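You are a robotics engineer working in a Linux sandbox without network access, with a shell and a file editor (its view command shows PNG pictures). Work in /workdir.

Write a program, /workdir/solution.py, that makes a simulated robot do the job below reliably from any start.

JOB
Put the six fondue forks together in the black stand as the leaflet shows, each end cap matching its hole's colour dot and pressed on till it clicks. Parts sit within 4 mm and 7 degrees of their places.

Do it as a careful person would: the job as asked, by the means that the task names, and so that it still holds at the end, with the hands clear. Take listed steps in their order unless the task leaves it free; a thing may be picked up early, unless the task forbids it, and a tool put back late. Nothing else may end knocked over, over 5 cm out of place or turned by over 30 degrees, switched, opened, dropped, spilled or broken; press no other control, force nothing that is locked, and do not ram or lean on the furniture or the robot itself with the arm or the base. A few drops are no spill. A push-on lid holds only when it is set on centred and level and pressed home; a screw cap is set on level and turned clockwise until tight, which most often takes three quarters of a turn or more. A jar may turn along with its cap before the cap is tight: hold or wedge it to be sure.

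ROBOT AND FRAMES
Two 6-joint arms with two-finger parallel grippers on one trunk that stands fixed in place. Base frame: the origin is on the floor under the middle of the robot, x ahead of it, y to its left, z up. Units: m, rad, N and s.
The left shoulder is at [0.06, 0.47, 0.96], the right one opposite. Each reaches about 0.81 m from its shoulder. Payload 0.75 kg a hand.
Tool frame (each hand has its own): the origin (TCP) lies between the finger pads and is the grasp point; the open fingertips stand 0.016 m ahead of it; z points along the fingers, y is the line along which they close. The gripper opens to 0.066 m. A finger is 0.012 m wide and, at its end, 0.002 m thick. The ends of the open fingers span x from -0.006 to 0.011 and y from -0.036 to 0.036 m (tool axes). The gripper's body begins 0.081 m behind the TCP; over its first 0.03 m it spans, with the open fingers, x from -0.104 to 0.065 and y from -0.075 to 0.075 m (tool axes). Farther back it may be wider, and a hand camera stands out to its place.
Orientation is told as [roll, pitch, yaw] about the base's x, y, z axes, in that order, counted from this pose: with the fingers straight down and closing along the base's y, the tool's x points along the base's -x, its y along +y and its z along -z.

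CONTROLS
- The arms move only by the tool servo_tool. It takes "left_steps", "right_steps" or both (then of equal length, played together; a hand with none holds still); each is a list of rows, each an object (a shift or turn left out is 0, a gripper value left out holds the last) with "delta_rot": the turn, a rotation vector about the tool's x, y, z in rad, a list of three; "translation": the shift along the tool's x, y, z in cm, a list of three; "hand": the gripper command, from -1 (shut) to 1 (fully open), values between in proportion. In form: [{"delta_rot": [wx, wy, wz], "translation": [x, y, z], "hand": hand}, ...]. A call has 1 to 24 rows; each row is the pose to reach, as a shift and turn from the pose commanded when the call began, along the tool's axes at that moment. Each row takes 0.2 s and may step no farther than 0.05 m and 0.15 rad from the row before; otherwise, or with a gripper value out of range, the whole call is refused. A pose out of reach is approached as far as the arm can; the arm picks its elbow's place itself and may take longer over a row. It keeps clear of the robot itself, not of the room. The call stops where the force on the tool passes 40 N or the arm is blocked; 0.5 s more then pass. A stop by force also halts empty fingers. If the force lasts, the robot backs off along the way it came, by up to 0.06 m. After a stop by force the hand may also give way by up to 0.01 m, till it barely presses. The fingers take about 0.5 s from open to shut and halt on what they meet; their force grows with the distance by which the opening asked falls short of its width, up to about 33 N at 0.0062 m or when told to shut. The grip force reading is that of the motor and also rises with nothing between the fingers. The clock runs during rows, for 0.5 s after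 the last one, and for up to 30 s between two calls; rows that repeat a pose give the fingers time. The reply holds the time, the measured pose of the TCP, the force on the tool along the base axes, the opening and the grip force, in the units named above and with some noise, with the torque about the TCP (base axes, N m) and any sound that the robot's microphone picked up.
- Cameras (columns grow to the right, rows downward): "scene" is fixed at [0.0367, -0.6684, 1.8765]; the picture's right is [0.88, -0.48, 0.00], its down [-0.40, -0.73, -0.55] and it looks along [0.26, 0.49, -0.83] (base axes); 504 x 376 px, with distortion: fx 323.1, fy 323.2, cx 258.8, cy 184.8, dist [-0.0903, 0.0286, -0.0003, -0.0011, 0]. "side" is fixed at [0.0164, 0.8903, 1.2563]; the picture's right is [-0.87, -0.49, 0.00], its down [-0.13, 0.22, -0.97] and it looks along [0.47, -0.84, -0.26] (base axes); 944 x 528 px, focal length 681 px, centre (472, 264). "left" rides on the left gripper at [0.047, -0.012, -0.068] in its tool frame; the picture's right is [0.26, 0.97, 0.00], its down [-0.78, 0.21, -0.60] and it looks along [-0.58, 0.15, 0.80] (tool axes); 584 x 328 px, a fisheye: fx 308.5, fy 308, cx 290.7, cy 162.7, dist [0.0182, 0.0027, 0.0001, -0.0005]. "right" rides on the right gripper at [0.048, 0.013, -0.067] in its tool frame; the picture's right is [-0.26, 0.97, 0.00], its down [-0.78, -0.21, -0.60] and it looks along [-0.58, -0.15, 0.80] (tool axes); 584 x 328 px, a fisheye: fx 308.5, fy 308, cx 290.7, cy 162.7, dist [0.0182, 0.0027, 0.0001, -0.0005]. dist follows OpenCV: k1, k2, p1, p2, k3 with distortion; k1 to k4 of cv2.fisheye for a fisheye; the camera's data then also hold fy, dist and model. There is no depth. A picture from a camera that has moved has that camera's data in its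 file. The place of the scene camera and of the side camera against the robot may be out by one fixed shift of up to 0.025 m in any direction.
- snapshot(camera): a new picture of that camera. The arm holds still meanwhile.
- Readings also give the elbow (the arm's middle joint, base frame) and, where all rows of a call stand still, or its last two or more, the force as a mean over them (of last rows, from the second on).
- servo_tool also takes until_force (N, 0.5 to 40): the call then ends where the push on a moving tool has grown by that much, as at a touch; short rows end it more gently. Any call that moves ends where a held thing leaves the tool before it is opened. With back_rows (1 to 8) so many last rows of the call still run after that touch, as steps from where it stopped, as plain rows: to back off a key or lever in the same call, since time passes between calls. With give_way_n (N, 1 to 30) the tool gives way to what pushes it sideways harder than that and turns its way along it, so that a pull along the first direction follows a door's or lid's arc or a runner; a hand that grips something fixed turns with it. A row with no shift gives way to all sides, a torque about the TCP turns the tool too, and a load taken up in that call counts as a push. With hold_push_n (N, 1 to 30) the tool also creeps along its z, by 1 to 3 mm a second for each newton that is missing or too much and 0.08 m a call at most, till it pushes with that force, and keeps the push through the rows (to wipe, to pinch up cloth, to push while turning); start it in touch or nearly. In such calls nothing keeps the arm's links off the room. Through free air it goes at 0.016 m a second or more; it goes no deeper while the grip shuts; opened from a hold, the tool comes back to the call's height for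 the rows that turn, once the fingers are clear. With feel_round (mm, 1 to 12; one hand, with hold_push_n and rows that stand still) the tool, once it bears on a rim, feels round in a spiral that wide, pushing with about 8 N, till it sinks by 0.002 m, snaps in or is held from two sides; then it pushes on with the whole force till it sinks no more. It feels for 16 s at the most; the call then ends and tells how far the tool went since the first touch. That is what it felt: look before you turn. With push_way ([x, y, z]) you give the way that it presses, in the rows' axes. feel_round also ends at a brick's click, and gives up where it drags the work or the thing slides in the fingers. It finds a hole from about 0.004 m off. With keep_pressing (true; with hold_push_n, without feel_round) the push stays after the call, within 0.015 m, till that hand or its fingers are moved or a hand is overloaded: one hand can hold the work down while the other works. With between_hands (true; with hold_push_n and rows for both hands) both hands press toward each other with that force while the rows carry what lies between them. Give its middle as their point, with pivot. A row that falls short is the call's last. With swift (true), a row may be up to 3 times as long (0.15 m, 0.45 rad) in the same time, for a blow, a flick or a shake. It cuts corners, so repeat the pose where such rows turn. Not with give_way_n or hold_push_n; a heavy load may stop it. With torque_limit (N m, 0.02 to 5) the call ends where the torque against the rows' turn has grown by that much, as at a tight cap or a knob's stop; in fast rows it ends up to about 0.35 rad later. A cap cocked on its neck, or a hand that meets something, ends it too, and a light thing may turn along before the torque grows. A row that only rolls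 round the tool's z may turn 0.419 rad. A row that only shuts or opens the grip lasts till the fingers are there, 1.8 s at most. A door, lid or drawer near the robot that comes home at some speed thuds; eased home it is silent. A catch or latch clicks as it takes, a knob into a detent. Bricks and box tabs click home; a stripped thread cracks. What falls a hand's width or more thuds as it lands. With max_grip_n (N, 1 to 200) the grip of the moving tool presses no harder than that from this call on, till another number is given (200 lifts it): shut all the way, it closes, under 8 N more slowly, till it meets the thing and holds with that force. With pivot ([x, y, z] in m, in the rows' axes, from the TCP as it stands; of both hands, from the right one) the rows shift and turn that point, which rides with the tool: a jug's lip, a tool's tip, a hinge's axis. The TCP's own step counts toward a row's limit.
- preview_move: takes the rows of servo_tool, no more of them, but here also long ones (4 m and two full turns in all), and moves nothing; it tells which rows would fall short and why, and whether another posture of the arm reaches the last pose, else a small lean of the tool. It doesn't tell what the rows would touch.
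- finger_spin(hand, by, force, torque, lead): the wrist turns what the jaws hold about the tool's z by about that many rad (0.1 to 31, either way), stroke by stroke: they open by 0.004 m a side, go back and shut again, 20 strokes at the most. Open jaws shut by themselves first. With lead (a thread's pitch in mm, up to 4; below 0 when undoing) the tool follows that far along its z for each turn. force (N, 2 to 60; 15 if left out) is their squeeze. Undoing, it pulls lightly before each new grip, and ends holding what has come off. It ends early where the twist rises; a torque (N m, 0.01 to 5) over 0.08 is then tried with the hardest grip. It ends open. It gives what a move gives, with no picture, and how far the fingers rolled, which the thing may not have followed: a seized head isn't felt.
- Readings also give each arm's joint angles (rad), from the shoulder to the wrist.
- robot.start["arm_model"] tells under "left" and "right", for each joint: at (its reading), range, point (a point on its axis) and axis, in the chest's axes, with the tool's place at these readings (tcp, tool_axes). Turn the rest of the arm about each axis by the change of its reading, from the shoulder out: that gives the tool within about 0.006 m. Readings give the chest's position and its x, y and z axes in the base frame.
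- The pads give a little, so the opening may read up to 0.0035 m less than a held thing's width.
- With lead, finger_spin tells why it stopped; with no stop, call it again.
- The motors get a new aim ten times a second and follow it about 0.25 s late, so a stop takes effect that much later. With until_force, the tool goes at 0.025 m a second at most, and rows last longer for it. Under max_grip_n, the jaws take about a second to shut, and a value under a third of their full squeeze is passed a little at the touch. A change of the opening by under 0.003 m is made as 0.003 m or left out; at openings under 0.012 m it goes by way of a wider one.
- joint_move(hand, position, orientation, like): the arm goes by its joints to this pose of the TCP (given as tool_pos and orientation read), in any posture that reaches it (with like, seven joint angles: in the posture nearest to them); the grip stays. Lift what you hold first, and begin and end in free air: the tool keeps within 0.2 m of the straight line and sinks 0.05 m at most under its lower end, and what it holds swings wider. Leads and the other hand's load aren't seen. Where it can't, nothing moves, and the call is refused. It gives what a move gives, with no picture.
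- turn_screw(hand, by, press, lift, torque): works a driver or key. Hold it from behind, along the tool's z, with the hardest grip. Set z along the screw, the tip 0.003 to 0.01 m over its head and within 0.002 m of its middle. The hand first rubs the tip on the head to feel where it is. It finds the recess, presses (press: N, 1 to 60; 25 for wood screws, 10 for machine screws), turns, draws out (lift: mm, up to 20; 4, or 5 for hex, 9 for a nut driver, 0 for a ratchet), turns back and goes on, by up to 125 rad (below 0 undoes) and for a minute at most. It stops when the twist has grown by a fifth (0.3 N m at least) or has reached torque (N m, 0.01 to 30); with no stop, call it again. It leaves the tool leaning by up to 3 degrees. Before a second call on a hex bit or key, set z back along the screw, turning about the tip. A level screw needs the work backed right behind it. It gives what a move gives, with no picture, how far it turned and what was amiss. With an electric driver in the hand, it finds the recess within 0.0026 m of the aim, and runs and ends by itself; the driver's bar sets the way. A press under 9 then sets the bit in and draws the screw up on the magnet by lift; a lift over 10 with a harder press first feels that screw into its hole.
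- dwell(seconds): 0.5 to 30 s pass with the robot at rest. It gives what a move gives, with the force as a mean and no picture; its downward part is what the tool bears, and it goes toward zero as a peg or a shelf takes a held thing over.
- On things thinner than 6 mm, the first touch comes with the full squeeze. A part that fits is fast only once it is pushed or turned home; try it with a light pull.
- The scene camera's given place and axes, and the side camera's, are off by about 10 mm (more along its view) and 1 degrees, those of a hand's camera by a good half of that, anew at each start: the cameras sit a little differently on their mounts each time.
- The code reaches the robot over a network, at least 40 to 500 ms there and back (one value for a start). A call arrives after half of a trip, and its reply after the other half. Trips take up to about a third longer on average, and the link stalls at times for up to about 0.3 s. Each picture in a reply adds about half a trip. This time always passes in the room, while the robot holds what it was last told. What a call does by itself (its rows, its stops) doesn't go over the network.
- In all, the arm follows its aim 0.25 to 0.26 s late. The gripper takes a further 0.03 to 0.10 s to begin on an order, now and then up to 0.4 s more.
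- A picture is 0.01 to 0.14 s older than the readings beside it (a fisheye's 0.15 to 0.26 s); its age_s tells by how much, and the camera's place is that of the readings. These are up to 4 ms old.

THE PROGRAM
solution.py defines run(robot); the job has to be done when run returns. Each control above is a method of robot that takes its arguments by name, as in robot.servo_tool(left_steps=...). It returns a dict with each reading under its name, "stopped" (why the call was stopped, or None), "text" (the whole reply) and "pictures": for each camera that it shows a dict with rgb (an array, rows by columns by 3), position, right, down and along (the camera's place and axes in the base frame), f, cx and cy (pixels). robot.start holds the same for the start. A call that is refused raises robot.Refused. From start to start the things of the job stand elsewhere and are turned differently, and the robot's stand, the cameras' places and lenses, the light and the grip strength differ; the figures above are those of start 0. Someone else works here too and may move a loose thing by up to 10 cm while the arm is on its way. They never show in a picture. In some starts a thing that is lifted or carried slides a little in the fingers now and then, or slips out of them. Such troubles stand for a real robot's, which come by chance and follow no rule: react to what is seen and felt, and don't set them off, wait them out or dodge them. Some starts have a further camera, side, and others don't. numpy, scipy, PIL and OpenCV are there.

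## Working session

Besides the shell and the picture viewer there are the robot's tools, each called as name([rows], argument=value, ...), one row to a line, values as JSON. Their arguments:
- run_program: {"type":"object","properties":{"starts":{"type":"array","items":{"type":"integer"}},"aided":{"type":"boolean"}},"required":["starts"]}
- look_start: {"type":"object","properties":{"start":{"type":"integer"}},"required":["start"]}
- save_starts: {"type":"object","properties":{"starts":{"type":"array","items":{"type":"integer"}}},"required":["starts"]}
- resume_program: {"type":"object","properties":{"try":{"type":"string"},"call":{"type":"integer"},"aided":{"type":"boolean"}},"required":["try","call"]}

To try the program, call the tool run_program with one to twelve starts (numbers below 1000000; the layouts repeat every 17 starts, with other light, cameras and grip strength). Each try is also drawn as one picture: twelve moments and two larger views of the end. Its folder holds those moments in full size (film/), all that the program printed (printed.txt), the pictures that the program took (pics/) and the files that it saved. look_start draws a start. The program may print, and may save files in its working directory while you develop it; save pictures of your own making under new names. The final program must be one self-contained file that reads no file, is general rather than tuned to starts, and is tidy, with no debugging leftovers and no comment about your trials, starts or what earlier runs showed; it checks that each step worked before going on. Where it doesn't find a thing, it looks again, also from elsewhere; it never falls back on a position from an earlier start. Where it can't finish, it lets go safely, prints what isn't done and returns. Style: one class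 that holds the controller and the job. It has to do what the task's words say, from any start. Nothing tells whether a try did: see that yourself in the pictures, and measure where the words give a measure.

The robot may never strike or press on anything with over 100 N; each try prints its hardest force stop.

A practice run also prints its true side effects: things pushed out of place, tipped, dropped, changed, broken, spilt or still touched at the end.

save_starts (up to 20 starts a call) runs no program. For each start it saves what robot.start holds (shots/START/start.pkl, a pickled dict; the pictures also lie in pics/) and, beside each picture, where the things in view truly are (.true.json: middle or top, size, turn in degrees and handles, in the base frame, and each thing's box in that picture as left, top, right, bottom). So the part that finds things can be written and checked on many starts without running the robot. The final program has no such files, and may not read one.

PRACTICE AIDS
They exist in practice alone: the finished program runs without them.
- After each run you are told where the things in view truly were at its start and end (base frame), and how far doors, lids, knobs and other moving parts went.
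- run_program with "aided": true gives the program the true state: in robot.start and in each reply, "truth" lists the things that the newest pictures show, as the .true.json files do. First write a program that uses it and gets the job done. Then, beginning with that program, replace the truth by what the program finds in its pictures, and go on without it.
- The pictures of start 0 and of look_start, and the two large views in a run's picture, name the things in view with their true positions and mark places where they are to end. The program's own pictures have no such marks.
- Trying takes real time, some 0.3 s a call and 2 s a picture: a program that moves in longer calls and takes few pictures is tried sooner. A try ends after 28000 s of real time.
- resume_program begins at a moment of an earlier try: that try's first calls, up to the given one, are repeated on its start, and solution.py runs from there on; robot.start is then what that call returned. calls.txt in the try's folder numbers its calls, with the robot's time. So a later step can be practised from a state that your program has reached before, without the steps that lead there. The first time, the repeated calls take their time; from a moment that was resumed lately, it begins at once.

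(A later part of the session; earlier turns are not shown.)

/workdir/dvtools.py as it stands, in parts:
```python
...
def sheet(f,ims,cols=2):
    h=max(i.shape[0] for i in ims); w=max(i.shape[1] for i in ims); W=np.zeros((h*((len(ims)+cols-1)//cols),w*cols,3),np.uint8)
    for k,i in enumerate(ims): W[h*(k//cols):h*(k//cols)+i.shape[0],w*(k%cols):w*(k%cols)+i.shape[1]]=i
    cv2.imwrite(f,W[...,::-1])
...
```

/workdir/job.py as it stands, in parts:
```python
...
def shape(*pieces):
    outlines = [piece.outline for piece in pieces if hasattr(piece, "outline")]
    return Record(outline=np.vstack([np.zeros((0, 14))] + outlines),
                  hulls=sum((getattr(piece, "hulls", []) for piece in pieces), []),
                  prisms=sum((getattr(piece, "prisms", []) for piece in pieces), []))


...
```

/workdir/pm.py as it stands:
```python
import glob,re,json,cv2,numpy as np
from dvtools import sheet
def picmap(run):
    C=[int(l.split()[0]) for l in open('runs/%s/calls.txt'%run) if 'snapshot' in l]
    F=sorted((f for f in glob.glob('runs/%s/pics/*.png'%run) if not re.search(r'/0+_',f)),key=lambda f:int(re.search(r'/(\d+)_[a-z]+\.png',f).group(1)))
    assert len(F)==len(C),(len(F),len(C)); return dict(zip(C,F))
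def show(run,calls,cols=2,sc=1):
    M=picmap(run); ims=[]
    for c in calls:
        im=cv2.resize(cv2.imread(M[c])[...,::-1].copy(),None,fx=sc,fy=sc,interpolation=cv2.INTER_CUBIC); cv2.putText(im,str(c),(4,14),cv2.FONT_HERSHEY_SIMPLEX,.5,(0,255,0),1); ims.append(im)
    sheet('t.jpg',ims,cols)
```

run_program(starts=[124,125,126,127,128,129])

```text
start 124: the program ran to its end; ended at 1864 s after 894 calls; force stops 0; side effects: none; picture: runs/039_start124/film.png
truly, at the start (base frame, m): fork stand middle [0.514, 0.019, 0.97], turned -94.0 degrees; fork stem middle [0.363, -0.183, 1.023], turned -89.0 degrees; fork handle middle [0.384, 0.108, 0.953], turned -90.0 degrees; fork stem middle [0.405, -0.182, 1.023], turned -89.0 degrees; fork handle middle [0.385, 0.066, 0.953], turned -90.0 degrees; fork stem middle [0.363, -0.223, 1.023], turned -89.0 degrees; fork handle middle [0.385, 0.024, 0.953], turned -90.0 degrees; fork stem middle [0.405, -0.222, 1.023], turned -89.0 degrees; fork handle middle [0.385, -0.018, 0.953], turned -90.0 degrees; fork stem middle [0.364, -0.263, 1.023], turned -89.0 degrees; fork handle middle [0.385, -0.06, 0.953], turned -90.0 degrees; fork stem middle [0.406, -0.262, 1.023], turned -89.0 degrees; fork handle middle [0.386, -0.102, 0.953], turned -90.0 degrees; end cap middle [0.436, 0.0, 0.908], turned -106.0 degrees; end cap middle [0.292, -0.114, 0.908], turned -122.0 degrees; end cap middle [0.342, 0.207, 0.908], turned 106.0 degrees
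truly, at the end (base frame, m): fork stand middle [0.514, 0.019, 0.97], turned -94.0 degrees; fork stem middle [0.521, 0.124, 1.033], turned -23.0 degrees; fork handle middle [0.522, 0.124, 1.093], turned -71.0 degrees; fork stem middle [0.511, -0.043, 1.033], turned -47.0 degrees; fork handle middle [0.514, -0.002, 1.093], turned -86.0 degrees; fork stem middle [0.516, 0.04, 1.033], turned -44.0 degrees; fork handle middle [0.516, 0.04, 1.093], turned -85.0 degrees; fork stem middle [0.508, -0.085, 1.033], turned -60.0 degrees; fork handle middle [0.519, 0.083, 1.093], turned -30.0 degrees; fork stem middle [0.518, 0.083, 1.033], turned -38.0 degrees; fork handle middle [0.512, -0.044, 1.093], turned -59.0 degrees; fork stem middle [0.513, -0.001, 1.033], turned -55.0 degrees; fork handle middle [0.508, -0.085, 1.093], turned -58.0 degrees; end cap middle [0.521, 0.124, 1.143], turned -127.0 degrees; end cap middle [0.518, 0.083, 1.143], turned -85.0 degrees; end cap middle [0.516, 0.04, 1.143], turned 23.0 degrees
Trying again: a cap is not where it should be.
All six forks are together and every cap has clicked.

start 125: the program ran to its end; ended at 1698 s after 814 calls; force stops 0; side effects: none; picture: runs/039_start125/film.png
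truly, at the start (base frame, m): fork stand middle [0.574, 0.159, 0.97], turned -91.0 degrees; fork stem middle [0.402, -0.069, 1.023], turned -104.0 degrees; fork handle middle [0.445, 0.281, 0.953], turned -92.0 degrees; fork stem middle [0.443, -0.079, 1.023], turned -104.0 degrees; fork handle middle [0.443, 0.239, 0.953], turned -92.0 degrees; fork stem middle [0.393, -0.108, 1.023], turned -104.0 degrees; fork handle middle [0.442, 0.197, 0.953], turned -92.0 degrees; fork stem middle [0.433, -0.118, 1.023], turned -104.0 degrees; fork handle middle [0.44, 0.155, 0.953], turned -92.0 degrees; fork stem middle [0.383, -0.146, 1.023], turned -104.0 degrees; fork handle middle [0.439, 0.113, 0.953], turned -92.0 degrees; fork stem middle [0.424, -0.157, 1.023], turned -104.0 degrees; fork handle middle [0.438, 0.071, 0.953], turned -92.0 degrees; end cap middle [0.395, 0.157, 0.92], turned -92.0 degrees; end cap middle [0.56, -0.046, 0.908], turned 134.0 degrees; end cap middle [0.362, 0.339, 0.908], turned -44.0 degrees
truly, at the end (base frame, m): fork stand middle [0.574, 0.159, 0.97], turned -91.0 degrees; fork stem middle [0.573, 0.053, 1.033], turned -22.0 degrees; fork handle middle [0.575, 0.221, 1.093], turned -85.0 degrees; fork stem middle [0.575, 0.263, 1.033], turned -24.0 degrees; fork handle middle [0.575, 0.18, 1.093], turned -102.0 degrees; fork stem middle [0.574, 0.095, 1.033], turned -29.0 degrees; fork handle middle [0.575, 0.138, 1.093], turned -90.0 degrees; fork stem middle [0.575, 0.18, 1.033], turned -75.0 degrees; fork handle middle [0.576, 0.264, 1.093], turned -79.0 degrees; fork stem middle [0.574, 0.137, 1.033], turned -82.0 degrees; fork handle middle [0.574, 0.095, 1.093], turned -95.0 degrees; fork stem middle [0.575, 0.221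, 1.033], turned -53.0 degrees; fork handle middle [0.573, 0.053, 1.093], turned -103.0 degrees; end cap middle [0.575, 0.263, 1.143], turned -134.0 degrees; end cap middle [0.575, 0.221, 1.143], turned 151.0 degrees; end cap middle [0.575, 0.18, 1.143], turned -123.0 degrees
All six forks are together and every cap has clicked.

start 126: the program ran to its end; ended at 2210 s after 954 calls; force stops 0; side effects: none; picture: runs/039_start126/film.png
truly, at the start (base frame, m): fork stand middle [0.505, 0.09, 0.97], turned -90.0 degrees; fork stem middle [0.396, -0.125, 1.023], turned -88.0 degrees; fork handle middle [0.38, 0.199, 0.953], turned -88.0 degrees; fork stem middle [0.438, -0.123, 1.023], turned -88.0 degrees; fork handle middle [0.382, 0.157, 0.953], turned -88.0 degrees; fork stem middle [0.397, -0.165, 1.023], turned -88.0 degrees; fork handle middle [0.384, 0.115, 0.953], turned -88.0 degrees; fork stem middle [0.439, -0.163, 1.023], turned -88.0 degrees; fork handle middle [0.386, 0.073, 0.953], turned -88.0 degrees; fork stem middle [0.399, -0.205, 1.023], turned -88.0 degrees; fork handle middle [0.387, 0.031, 0.953], turned -88.0 degrees; fork stem middle [0.441, -0.203, 1.023], turned -88.0 degrees; fork handle middle [0.389, -0.011, 0.953], turned -88.0 degrees; end cap middle [0.34, 0.071, 0.92], turned -88.0 degrees; end cap middle [0.499, -0.088, 0.908], turned 171.0 degrees; end cap middle [0.329, 0.231, 0.908], turned -133.0 degrees
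truly, at the end (base frame, m): fork stand middle [0.505, 0.09, 0.97], turned -90.0 degrees; fork stem middle [0.505, -0.015, 1.033], turned -28.0 degrees; fork handle middle [0.506, 0.027, 1.093], turned -85.0 degrees; fork stem middle [0.505, 0.195, 1.033], turned -31.0 degrees; fork handle middle [0.505, 0.068, 1.093], turned -79.0 degrees; fork stem middle [0.505, 0.111, 1.033], turned -45.0 degrees; fork handle middle [0.504, 0.111, 1.093], turned -79.0 degrees; fork stem middle [0.505, 0.069, 1.033], turned -60.0 degrees; fork handle middle [0.505, 0.196, 1.093], turned -20.0 degrees; fork stem middle [0.505, 0.027, 1.033], turned -49.0 degrees; fork handle middle [0.504, 0.153, 1.093], turned -75.0 degrees; fork stem middle [0.505, 0.153, 1.033], turned -53.0 degrees; fork handle middle [0.506, -0.015, 1.093], turned -47.0 degrees; end cap middle [0.505, 0.195, 1.143], turned -100.0 degrees; end cap middle [0.505, 0.153, 1.143], turned 114.0 degrees; end cap middle [0.505, 0.111, 1.143], turned 168.0 degrees
Trying again: a move ended early: stopped in row 22 (right hand): the held thing left the tool; the commanded pose is now the measured one.
Trying again: a cap is not in the hand.
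All six forks are together and every cap has clicked.

start 127: the program ran to its end; ended at 1999 s after 915 calls; force stops 0; side effects: none; picture: runs/039_start127/film.png
truly, at the start (base frame, m): fork stand middle [0.512, 0.166, 0.97], turned -96.0 degrees; fork stem middle [0.432, -0.065, 1.023], turned -74.0 degrees; fork handle middle [0.397, 0.265, 0.953], turned -90.0 degrees; fork stem middle [0.473, -0.054, 1.023], turned -74.0 degrees; fork handle middle [0.397, 0.223, 0.953], turned -90.0 degrees; fork stem middle [0.443, -0.103, 1.023], turned -74.0 degrees; fork handle middle [0.397, 0.181, 0.953], turned -90.0 degrees; fork stem middle [0.483, -0.092, 1.023], turned -74.0 degrees; fork handle middle [0.397, 0.139, 0.953], turned -90.0 degrees; fork stem middle [0.454, -0.142, 1.023], turned -74.0 degrees; fork handle middle [0.397, 0.097, 0.953], turned -90.0 degrees; fork stem middle [0.494, -0.131, 1.023], turned -74.0 degrees; fork handle middle [0.397, 0.055, 0.953], turned -90.0 degrees; end cap middle [0.435, 0.149, 0.908], turned -125.0 degrees; end cap middle [0.3, 0.073, 0.908], turned 67.0 degrees; end cap middle [0.341, 0.302, 0.908], turned 10.0 degrees
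truly, at the end (base frame, m): fork stand middle [0.512, 0.166, 0.97], turned -96.0 degrees; fork stem middle [0.506, 0.103, 1.033], turned -56.0 degrees; fork handle middle [0.519, 0.228, 1.093], turned -78.0 degrees; fork stem middle [0.519, 0.228, 1.033], turned -42.0 degrees; fork handle middle [0.515, 0.187, 1.093], turned -109.0 degrees; fork stem middle [0.523, 0.271, 1.033], turned -33.0 degrees; fork handle middle [0.502, 0.061, 1.093], turned -95.0 degrees; fork stem middle [0.515, 0.187, 1.033], turned -51.0 degrees; fork handle middle [0.511, 0.145, 1.093], turned -101.0 degrees; fork stem middle [0.511, 0.145, 1.033], turned -15.0 degrees; fork handle middle [0.506, 0.103, 1.093], turned -102.0 degrees; fork stem middle [0.502, 0.061, 1.033], turned -59.0 degrees; fork handle middle [0.523, 0.271, 1.093], turned -84.0 degrees; end cap middle [0.523, 0.271, 1.143], turned -167.0 degrees; end cap middle [0.519, 0.228, 1.143], turned -131.0 degrees; end cap middle [0.515, 0.187, 1.143], turned -106.0 degrees
All six forks are together and every cap has clicked.

start 128: the program ran to its end; ended at 1491 s after 744 calls; force stops 0; side effects: none; picture: runs/039_start128/film.png
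truly, at the start (base frame, m): fork stand middle [0.482, 0.002, 0.97], turned -87.0 degrees; fork stem middle [0.431, -0.254, 1.023], turned -81.0 degrees; fork handle middle [0.397, 0.115, 0.953], turned -90.0 degrees; fork stem middle [0.473, -0.247, 1.023], turned -81.0 degrees; fork handle middle [0.397, 0.073, 0.953], turned -90.0 degrees; fork stem middle [0.437, -0.293, 1.023], turned -81.0 degrees; fork handle middle [0.397, 0.031, 0.953], turned -90.0 degrees; fork stem middle [0.479, -0.287, 1.023], turned -81.0 degrees; fork handle middle [0.397, -0.011, 0.953], turned -90.0 degrees; fork stem middle [0.443, -0.333, 1.023], turned -81.0 degrees; fork handle middle [0.397, -0.053, 0.953], turned -90.0 degrees; fork stem middle [0.485, -0.326, 1.023], turned -81.0 degrees; fork handle middle [0.397, -0.095, 0.953], turned -90.0 degrees; end cap middle [0.351, -0.011, 0.92], turned -90.0 degrees; end cap middle [0.407, -0.153, 0.908], turned 37.0 degrees; end cap middle [0.307, 0.145, 0.908], turned -68.0 degrees
truly, at the end (base frame, m): fork stand middle [0.482, 0.002, 0.97], turned -87.0 degrees; fork stem middle [0.477, 0.107, 1.033], turned -2.0 degrees; fork handle middle [0.481, 0.023, 1.093], turned -74.0 degrees; fork stem middle [0.487, -0.103, 1.033], turned -31.0 degrees; fork handle middle [0.48, 0.065, 1.093], turned -73.0 degrees; fork stem middle [0.481, 0.022, 1.033], turned -46.0 degrees; fork handle middle [0.477, 0.107, 1.093], turned -73.0 degrees; fork stem middle [0.486, -0.061, 1.033], turned -56.0 degrees; fork handle middle [0.487, -0.103, 1.093], turned -67.0 degrees; fork stem middle [0.48, 0.065, 1.033], turned -38.0 degrees; fork handle middle [0.486, -0.061, 1.093], turned -82.0 degrees; fork stem middle [0.484, -0.019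, 1.033], turned -59.0 degrees; fork handle middle [0.484, -0.019, 1.093], turned -70.0 degrees; end cap middle [0.477, 0.107, 1.143], turned -124.0 degrees; end cap middle [0.48, 0.065, 1.143], turned 41.0 degrees; end cap middle [0.481, 0.022, 1.143], turned 169.0 degrees
All six forks are together and every cap has clicked.

start 129: the program ran to its end; ended at 2134 s after 861 calls; force stops 0; side effects: none; picture: runs/039_start129/film.png
truly, at the start (base frame, m): fork stand middle [0.505, 0.04, 0.97], turned -90.0 degrees; fork stem middle [0.39, -0.171, 1.023], turned -63.0 degrees; fork handle middle [0.397, 0.165, 0.953], turned -90.0 degrees; fork stem middle [0.428, -0.152, 1.023], turned -63.0 degrees; fork handle middle [0.397, 0.123, 0.953], turned -90.0 degrees; fork stem middle [0.408, -0.207, 1.023], turned -63.0 degrees; fork handle middle [0.397, 0.081, 0.953], turned -90.0 degrees; fork stem middle [0.446, -0.188, 1.023], turned -63.0 degrees; fork handle middle [0.397, 0.039, 0.953], turned -90.0 degrees; fork stem middle [0.426, -0.243, 1.023], turned -63.0 degrees; fork handle middle [0.397, -0.003, 0.953], turned -90.0 degrees; fork stem middle [0.464, -0.224, 1.023], turned -63.0 degrees; fork handle middle [0.397, -0.045, 0.953], turned -90.0 degrees; end cap middle [0.351, 0.039, 0.92], turned -90.0 degrees; end cap middle [0.306, -0.08, 0.908], turned -123.0 degrees; end cap middle [0.294, 0.19, 0.908], turned 94.0 degrees
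truly, at the end (base frame, m): fork stand middle [0.505, 0.04, 0.97], turned -90.0 degrees; fork stem middle [0.505, 0.018, 1.033], turned -16.0 degrees; fork handle middle [0.505, 0.018, 1.093], turned -85.0 degrees; fork stem middle [0.505, 0.145, 1.033], turned -23.0 degrees; fork handle middle [0.506, 0.06, 1.093], turned -79.0 degrees; fork stem middle [0.505, -0.023, 1.033], turned -59.0 degrees; fork handle middle [0.506, 0.102, 1.093], turned -79.0 degrees; fork stem middle [0.505, 0.061, 1.033], turned -45.0 degrees; fork handle middle [0.506, 0.144, 1.093], turned -56.0 degrees; fork stem middle [0.505, -0.065, 1.033], turned -73.0 degrees; fork handle middle [0.506, -0.064, 1.093], turned -55.0 degrees; fork stem middle [0.505, 0.103, 1.033], turned -113.0 degrees; fork handle middle [0.505, -0.022, 1.093], turned -66.0 degrees; end cap middle [0.505, 0.145, 1.143], turned -117.0 degrees; end cap middle [0.505, 0.103, 1.143], turned -177.0 degrees; end cap middle [0.505, 0.061, 1.143], turned -19.0 degrees
All six forks are together and every cap has clicked.
```

```bash
cd /workdir && cat > fin.py <<'E'
import sys
from pm import *
ims=[]
for run in sys.argv[1:]:
    M=picmap(run); C=sorted(M); H=[M[c].split('_')[-1][0] for c in C]
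    i=max(k for k in range(3,len(C)) if H[k-3]==H[k-2]==H[k-1]!=H[k] and C[k]-C[k-1]==2)
    for c in (C[i-2],C[i-1]):
        im=cv2.imread(M[c])[...,::-1].copy(); cv2.putText(im,run[-3:]+' '+str(c),(4,14),cv2.FONT_HERSHEY_SIMPLEX,.5,(0,255,0),1); ims.append(im)
    im=cv2.imread(sorted(glob.glob('runs/%s/film/*.png'%run))[-1])[...,::-1]; h,w=im.shape[:2]
    im=im[int(.2*h):int(.8*h),int(.35*w):int(.9*w)]; ims.append(cv2.resize(im,None,fx=328/im.shape[0],fy=328/im.shape[0],interpolation=cv2.INTER_CUBIC))
sheet('t.jpg',ims,3)
E
python3 fin.py 039_start12{4,5,6,7,8,9}
```

```text
(no output)
```

View /workdir/t.jpg

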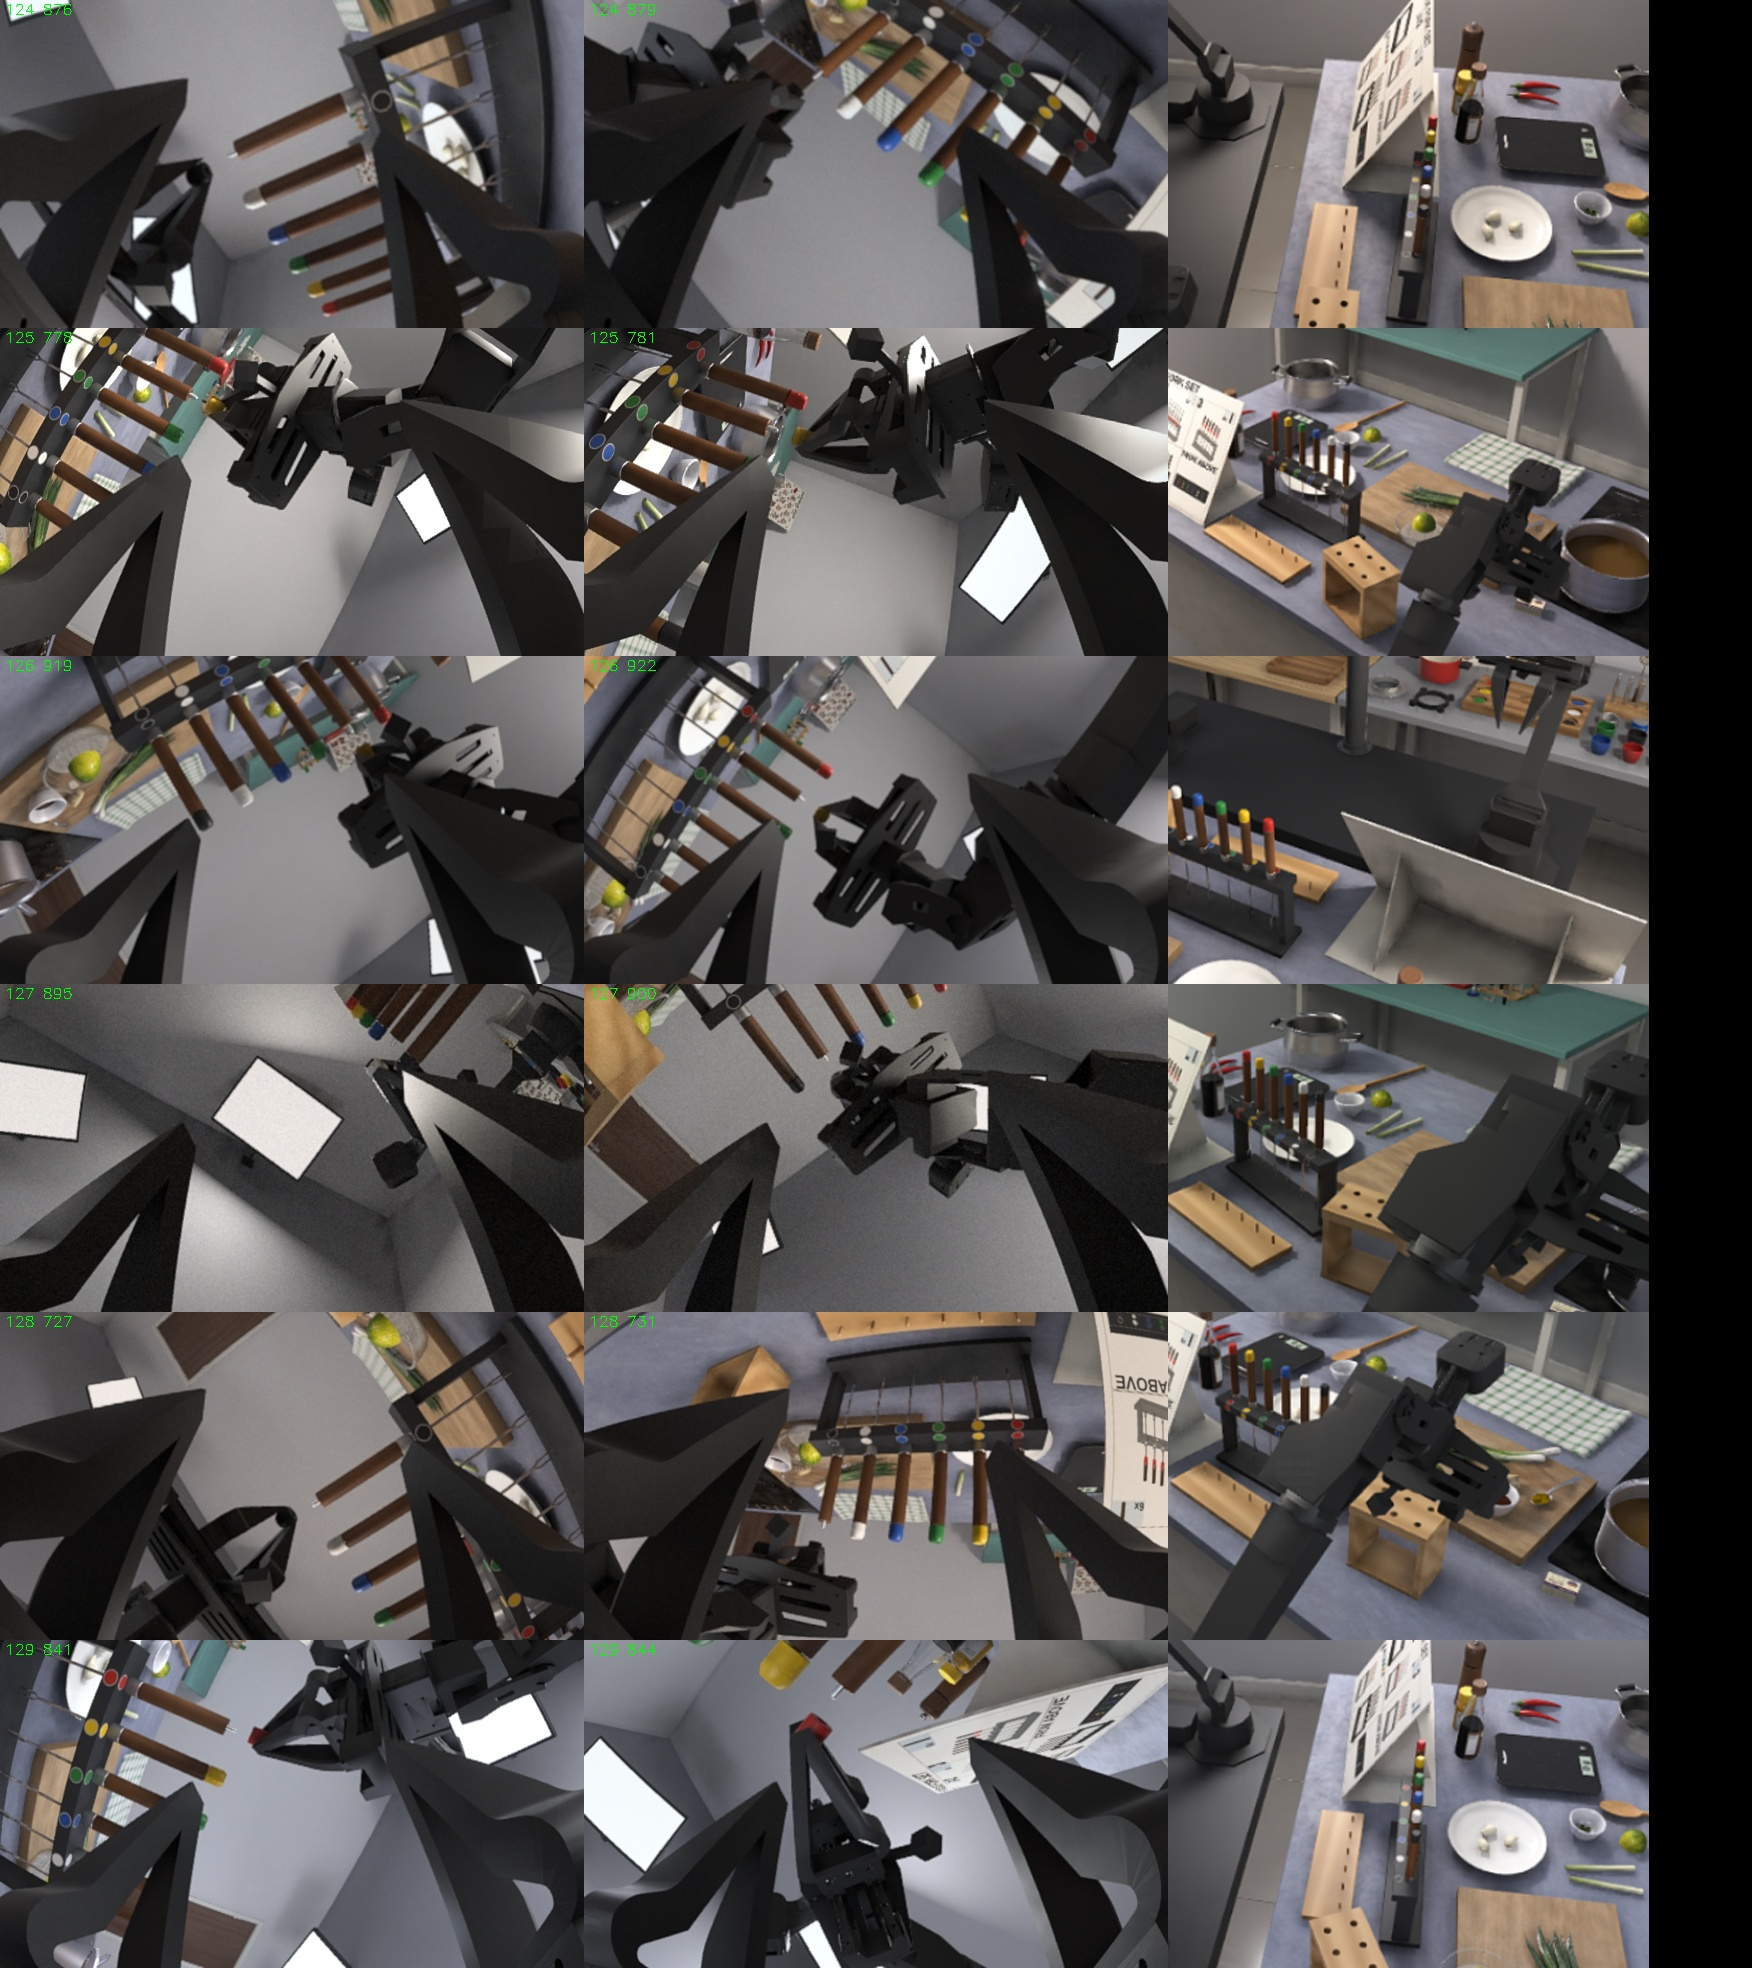

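run_program(starts=[130,131,132,133,134,135])

```text
start 130: the program ran to its end; ended at 2028 s after 944 calls; force stops 0; side effects: none; picture: runs/040_start130/film.png
truly, at the start (base frame, m): fork stand middle [0.557, 0.166, 0.97], turned -91.0 degrees; fork stem middle [0.451, -0.101, 1.023], turned -99.0 degrees; fork handle middle [0.427, 0.267, 0.953], turned -90.0 degrees; fork stem middle [0.492, -0.107, 1.023], turned -99.0 degrees; fork handle middle [0.428, 0.225, 0.953], turned -90.0 degrees; fork stem middle [0.444, -0.14, 1.023], turned -99.0 degrees; fork handle middle [0.428, 0.183, 0.953], turned -90.0 degrees; fork stem middle [0.486, -0.147, 1.023], turned -99.0 degrees; fork handle middle [0.428, 0.141, 0.953], turned -90.0 degrees; fork stem middle [0.438, -0.18, 1.023], turned -99.0 degrees; fork handle middle [0.428, 0.099, 0.953], turned -90.0 degrees; fork stem middle [0.48, -0.186, 1.023], turned -99.0 degrees; fork handle middle [0.429, 0.057, 0.953], turned -90.0 degrees; end cap middle [0.382, 0.141, 0.92], turned -90.0 degrees; end cap middle [0.428, 0.009, 0.908], turned 70.0 degrees; end cap middle [0.364, 0.35, 0.908], turned 64.0 degrees
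truly, at the end (base frame, m): fork stand middle [0.557, 0.166, 0.97], turned -91.0 degrees; fork stem middle [0.556, 0.102, 1.033], turned -47.0 degrees; fork handle middle [0.556, 0.062, 1.093], turned -46.0 degrees; fork stem middle [0.556, 0.145, 1.033], turned -50.0 degrees; fork handle middle [0.556, 0.102, 1.093], turned -40.0 degrees; fork stem middle [0.56, 0.27, 1.033], turned -4.0 degrees; fork handle middle [0.557, 0.144, 1.093], turned -34.0 degrees; fork stem middle [0.555, 0.061, 1.033], turned -58.0 degrees; fork handle middle [0.557, 0.187, 1.093], turned -21.0 degrees; fork stem middle [0.557, 0.187, 1.033], turned -21.0 degrees; fork handle middle [0.558, 0.228, 1.093], turned -13.0 degrees; fork stem middle [0.558, 0.229, 1.033], turned -47.0 degrees; fork handle middle [0.559, 0.271, 1.093], turned -20.0 degrees; end cap middle [0.56, 0.27, 1.143], turned -151.0 degrees; end cap middle [0.558, 0.229, 1.143], turned 3.0 degrees; end cap middle [0.557, 0.187, 1.143], turned -45.0 degrees
All six forks are together and every cap has clicked.

start 131: the program ran to its end; ended at 2060 s after 865 calls; force stops 0; side effects: none; picture: runs/040_start131/film.png
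truly, at the start (base frame, m): fork stand middle [0.505, 0.116, 0.97], turned -85.0 degrees; fork stem middle [0.355, -0.157, 1.023], turned -70.0 degrees; fork handle middle [0.416, 0.193, 0.953], turned -91.0 degrees; fork stem middle [0.394, -0.143, 1.023], turned -70.0 degrees; fork handle middle [0.415, 0.151, 0.953], turned -91.0 degrees; fork stem middle [0.369, -0.195, 1.023], turned -70.0 degrees; fork handle middle [0.414, 0.109, 0.953], turned -91.0 degrees; fork stem middle [0.408, -0.18, 1.023], turned -70.0 degrees; fork handle middle [0.412, 0.067, 0.953], turned -91.0 degrees; fork stem middle [0.382, -0.232, 1.023], turned -70.0 degrees; fork handle middle [0.411, 0.025, 0.953], turned -91.0 degrees; fork stem middle [0.422, -0.218, 1.023], turned -70.0 degrees; fork handle middle [0.41, -0.017, 0.953], turned -91.0 degrees; end cap middle [0.367, 0.068, 0.92], turned -91.0 degrees; end cap middle [0.364, -0.015, 0.92], turned -91.0 degrees; end cap middle [0.309, 0.193, 0.908], turned -175.0 degrees
truly, at the end (base frame, m): fork stand middle [0.505, 0.116, 0.97], turned -85.0 degrees; fork stem middle [0.511, 0.053, 1.033], turned 0.0 degrees; fork handle middle [0.511, 0.054, 1.093], turned -73.0 degrees; fork stem middle [0.503, 0.137, 1.033], turned -46.0 degrees; fork handle middle [0.508, 0.095, 1.093], turned -76.0 degrees; fork stem middle [0.5, 0.179, 1.033], turned -33.0 degrees; fork handle middle [0.503, 0.136, 1.093], turned -73.0 degrees; fork stem middle [0.496, 0.221, 1.033], turned 3.0 degrees; fork handle middle [0.5, 0.179, 1.093], turned -30.0 degrees; fork stem middle [0.515, 0.012, 1.033], turned -57.0 degrees; fork handle middle [0.496, 0.221, 1.093], turned -52.0 degrees; fork stem middle [0.508, 0.095, 1.033], turned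 -105.0 degrees; fork handle middle [0.514, 0.012, 1.093], turned -17.0 degrees; end cap middle [0.496, 0.221, 1.143], turned -75.0 degrees; end cap middle [0.5, 0.179, 1.143], turned -88.0 degrees; end cap middle [0.503, 0.137, 1.143], turned -91.0 degrees
All six forks are together and every cap has clicked.

start 132: the program ran to its end; ended at 1818 s after 844 calls; force stops 0; side effects: none; picture: runs/040_start132/film.png
truly, at the start (base frame, m): fork stand middle [0.505, -0.11, 0.97], turned -90.0 degrees; fork stem middle [0.387, -0.364, 1.023], turned -76.0 degrees; fork handle middle [0.397, 0.015, 0.953], turned -90.0 degrees; fork stem middle [0.428, -0.354, 1.023], turned -76.0 degrees; fork handle middle [0.397, -0.027, 0.953], turned -90.0 degrees; fork stem middle [0.397, -0.403, 1.023], turned -76.0 degrees; fork handle middle [0.397, -0.069, 0.953], turned -90.0 degrees; fork stem middle [0.438, -0.393, 1.023], turned -76.0 degrees; fork handle middle [0.397, -0.111, 0.953], turned -90.0 degrees; fork stem middle [0.407, -0.442, 1.023], turned -76.0 degrees; fork handle middle [0.397, -0.153, 0.953], turned -90.0 degrees; fork stem middle [0.448, -0.432, 1.023], turned -76.0 degrees; fork handle middle [0.397, -0.195, 0.953], turned -90.0 degrees; end cap middle [0.355, -0.146, 0.92], turned -128.0 degrees; end cap middle [0.327, -0.227, 0.907], turned 125.0 degrees; end cap middle [0.323, 0.02, 0.908], turned -66.0 degrees
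truly, at the end (base frame, m): fork stand middle [0.505, -0.11, 0.97], turned -90.0 degrees; fork stem middle [0.505, -0.005, 1.033], turned -18.0 degrees; fork handle middle [0.506, -0.215, 1.093], turned -82.0 degrees; fork stem middle [0.505, -0.131, 1.033], turned -30.0 degrees; fork handle middle [0.506, -0.173, 1.093], turned -89.0 degrees; fork stem middle [0.505, -0.047, 1.033], turned -3.0 degrees; fork handle middle [0.506, -0.132, 1.093], turned -91.0 degrees; fork stem middle [0.505, -0.173, 1.033], turned -30.0 degrees; fork handle middle [0.506, -0.088, 1.093], turned -84.0 degrees; fork stem middle [0.505, -0.089, 1.033], turned -24.0 degrees; fork handle middle [0.505, -0.047, 1.093], turned -59.0 degrees; fork stem middle [0.505, -0.215, 1.033], turned -17.0 degrees; fork handle middle [0.505, -0.004, 1.093], turned -51.0 degrees; end cap middle [0.505, -0.005, 1.143], turned -75.0 degrees; end cap middle [0.505, -0.047, 1.143], turned -87.0 degrees; end cap middle [0.505, -0.089, 1.143], turned -68.0 degrees
Trying again: a cap is not where it should be.
All six forks are together and every cap has clicked.

start 133: the program ran to its end; ended at 1888 s after 859 calls; force stops 0; side effects: none; picture: runs/040_start133/film.png
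truly, at the start (base frame, m): fork stand middle [0.506, 0.111, 0.97], turned -80.0 degrees; fork stem middle [0.372, -0.146, 1.023], turned -87.0 degrees; fork handle middle [0.405, 0.207, 0.953], turned -90.0 degrees; fork stem middle [0.414, -0.144, 1.023], turned -87.0 degrees; fork handle middle [0.405, 0.165, 0.953], turned -90.0 degrees; fork stem middle [0.374, -0.186, 1.023], turned -87.0 degrees; fork handle middle [0.404, 0.123, 0.953], turned -90.0 degrees; fork stem middle [0.416, -0.184, 1.023], turned -87.0 degrees; fork handle middle [0.404, 0.081, 0.953], turned -90.0 degrees; fork stem middle [0.376, -0.226, 1.023], turned -87.0 degrees; fork handle middle [0.404, 0.039, 0.953], turned -90.0 degrees; fork stem middle [0.418, -0.224, 1.023], turned -87.0 degrees; fork handle middle [0.404, -0.003, 0.953], turned -90.0 degrees; end cap middle [0.358, 0.081, 0.92], turned -90.0 degrees; end cap middle [0.358, -0.003, 0.92], turned -90.0 degrees; end cap middle [0.318, 0.235, 0.908], turned 80.0 degrees
truly, at the end (base frame, m): fork stand middle [0.506, 0.111, 0.97], turned -80.0 degrees; fork stem middle [0.503, 0.131, 1.033], turned -14.0 degrees; fork handle middle [0.517, 0.048, 1.093], turned -79.0 degrees; fork stem middle [0.496, 0.173, 1.033], turned -40.0 degrees; fork handle middle [0.51, 0.089, 1.093], turned -73.0 degrees; fork stem middle [0.517, 0.048, 1.033], turned -43.0 degrees; fork handle middle [0.503, 0.131, 1.093], turned -70.0 degrees; fork stem middle [0.51, 0.09, 1.033], turned -36.0 degrees; fork handle middle [0.496, 0.172, 1.093], turned -25.0 degrees; fork stem middle [0.524, 0.007, 1.033], turned -55.0 degrees; fork handle middle [0.488, 0.214, 1.093], turned -52.0 degrees; fork stem middle [0.489, 0.214, 1.033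], turned -45.0 degrees; fork handle middle [0.525, 0.007, 1.093], turned -57.0 degrees; end cap middle [0.489, 0.214, 1.143], turned -14.0 degrees; end cap middle [0.496, 0.173, 1.143], turned -62.0 degrees; end cap middle [0.503, 0.131, 1.143], turned 25.0 degrees
All six forks are together and every cap has clicked.

start 134: the program ran to its end; ended at 1976 s after 863 calls; force stops 0; side effects: none; picture: runs/040_start134/film.png
truly, at the start (base frame, m): fork stand middle [0.503, -0.012, 0.97], turned -90.0 degrees; fork stem middle [0.424, -0.234, 1.023], turned -120.0 degrees; fork handle middle [0.397, 0.115, 0.953], turned -90.0 degrees; fork stem middle [0.46, -0.254, 1.023], turned -120.0 degrees; fork handle middle [0.397, 0.073, 0.953], turned -90.0 degrees; fork stem middle [0.404, -0.268, 1.023], turned -120.0 degrees; fork handle middle [0.397, 0.031, 0.953], turned -90.0 degrees; fork stem middle [0.44, -0.289, 1.023], turned -120.0 degrees; fork handle middle [0.397, -0.011, 0.953], turned -90.0 degrees; fork stem middle [0.384, -0.303, 1.023], turned -120.0 degrees; fork handle middle [0.397, -0.053, 0.953], turned -90.0 degrees; fork stem middle [0.42, -0.324, 1.023], turned -120.0 degrees; fork handle middle [0.397, -0.095, 0.953], turned -90.0 degrees; end cap middle [0.351, -0.011, 0.92], turned -90.0 degrees; end cap middle [0.385, -0.14, 0.908], turned -109.0 degrees; end cap middle [0.321, 0.194, 0.908], turned -165.0 degrees
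truly, at the end (base frame, m): fork stand middle [0.503, -0.012, 0.97], turned -90.0 degrees; fork stem middle [0.503, -0.117, 1.033], turned -70.0 degrees; fork handle middle [0.504, 0.009, 1.093], turned -84.0 degrees; fork stem middle [0.504, -0.075, 1.033], turned -71.0 degrees; fork handle middle [0.503, 0.05, 1.093], turned -79.0 degrees; fork stem middle [0.503, 0.05, 1.033], turned -50.0 degrees; fork handle middle [0.503, 0.093, 1.093], turned -81.0 degrees; fork stem middle [0.503, -0.033, 1.033], turned -82.0 degrees; fork handle middle [0.503, -0.118, 1.093], turned -63.0 degrees; fork stem middle [0.503, 0.092, 1.033], turned -36.0 degrees; fork handle middle [0.504, -0.075, 1.093], turned -82.0 degrees; fork stem middle [0.503, 0.008, 1.033], turned -56.0 degrees; fork handle middle [0.504, -0.033, 1.093], turned -53.0 degrees; end cap middle [0.503, 0.092, 1.143], turned -128.0 degrees; end cap middle [0.503, 0.05, 1.143], turned -12.0 degrees; end cap middle [0.503, 0.008, 1.143], turned 99.0 degrees
All six forks are together and every cap has clicked.

start 135: the program ran to its end; ended at 1702 s after 766 calls; force stops 0; side effects: none; picture: runs/040_start135/film.png
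truly, at the start (base frame, m): fork stand middle [0.499, 0.066, 0.97], turned -103.0 degrees; fork stem middle [0.433, -0.144, 1.023], turned -95.0 degrees; fork handle middle [0.394, 0.186, 0.953], turned -90.0 degrees; fork stem middle [0.475, -0.148, 1.023], turned -95.0 degrees; fork handle middle [0.395, 0.144, 0.953], turned -90.0 degrees; fork stem middle [0.43, -0.184, 1.023], turned -95.0 degrees; fork handle middle [0.395, 0.102, 0.953], turned -90.0 degrees; fork stem middle [0.472, -0.188, 1.023], turned -95.0 degrees; fork handle middle [0.395, 0.06, 0.953], turned -90.0 degrees; fork stem middle [0.426, -0.224, 1.023], turned -95.0 degrees; fork handle middle [0.396, 0.018, 0.953], turned -90.0 degrees; fork stem middle [0.468, -0.228, 1.023], turned -95.0 degrees; fork handle middle [0.396, -0.024, 0.953], turned -90.0 degrees; end cap middle [0.349, 0.06, 0.92], turned -90.0 degrees; end cap middle [0.35, -0.024, 0.92], turned -90.0 degrees; end cap middle [0.303, 0.153, 0.908], turned 41.0 degrees
truly, at the end (base frame, m): fork stand middle [0.499, 0.066, 0.97], turned -103.0 degrees; fork stem middle [0.523, 0.169, 1.033], turned -50.0 degrees; fork handle middle [0.523, 0.168, 1.093], turned -71.0 degrees; fork stem middle [0.514, 0.128, 1.033], turned -54.0 degrees; fork handle middle [0.495, 0.045, 1.093], turned -92.0 degrees; fork stem middle [0.495, 0.045, 1.033], turned -40.0 degrees; fork handle middle [0.504, 0.087, 1.093], turned -86.0 degrees; fork stem middle [0.476, -0.036, 1.033], turned -64.0 degrees; fork handle middle [0.514, 0.128, 1.093], turned -21.0 degrees; fork stem middle [0.504, 0.086, 1.033], turned -36.0 degrees; fork handle middle [0.486, 0.005, 1.093], turned -39.0 degrees; fork stem middle [0.486, 0.005, 1.033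], turned -52.0 degrees; fork handle middle [0.476, -0.035, 1.093], turned -53.0 degrees; end cap middle [0.523, 0.169, 1.143], turned -95.0 degrees; end cap middle [0.514, 0.128, 1.143], turned -74.0 degrees; end cap middle [0.504, 0.086, 1.143], turned -37.0 degrees
All six forks are together and every cap has clicked.
```

```bash
cd /workdir && cmp solution.py runs/040_start135/solution.py && cmp solution.py keep/job_v039.py && echo same && sed -i 's/int(.35\*w):int(.9\*w)/int(.25*w):int(.85*w)/' fin.py && python3 fin.py 040_start13{0,1,2,3,4,5}; grep -n "open(\|pickle\|imwrite\|truth\|print(" solution.py; grep -c "^class " solution.py; python3 - <<'E'
import ast,re
s=open('solution.py').read(); t=ast.parse(s)
names=[n.name for n in ast.walk(t) if isinstance(n,ast.FunctionDef)]+[x.id for n in t.body if isinstance(n,ast.Assign) for tt in n.targets for x in ast.walk(tt) if isinstance(x,ast.Name)]
print('unused:',[n for n in names if len(re.findall(r'\b'+n+r'\b',s))<2])
E
```

```text
same
1769:                print(f"Trying again: {trouble}.")
1781:            print(f"The hands are not clear: {trouble}.")
1787:            print("All six forks are together and every cap has clicked.")
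1789:            print(f"Not finished: {trouble}.")
1793:                    print(f"Fork {number} lacks its {', '.join(lacking)}.")
1
unused: ['__init__']
```

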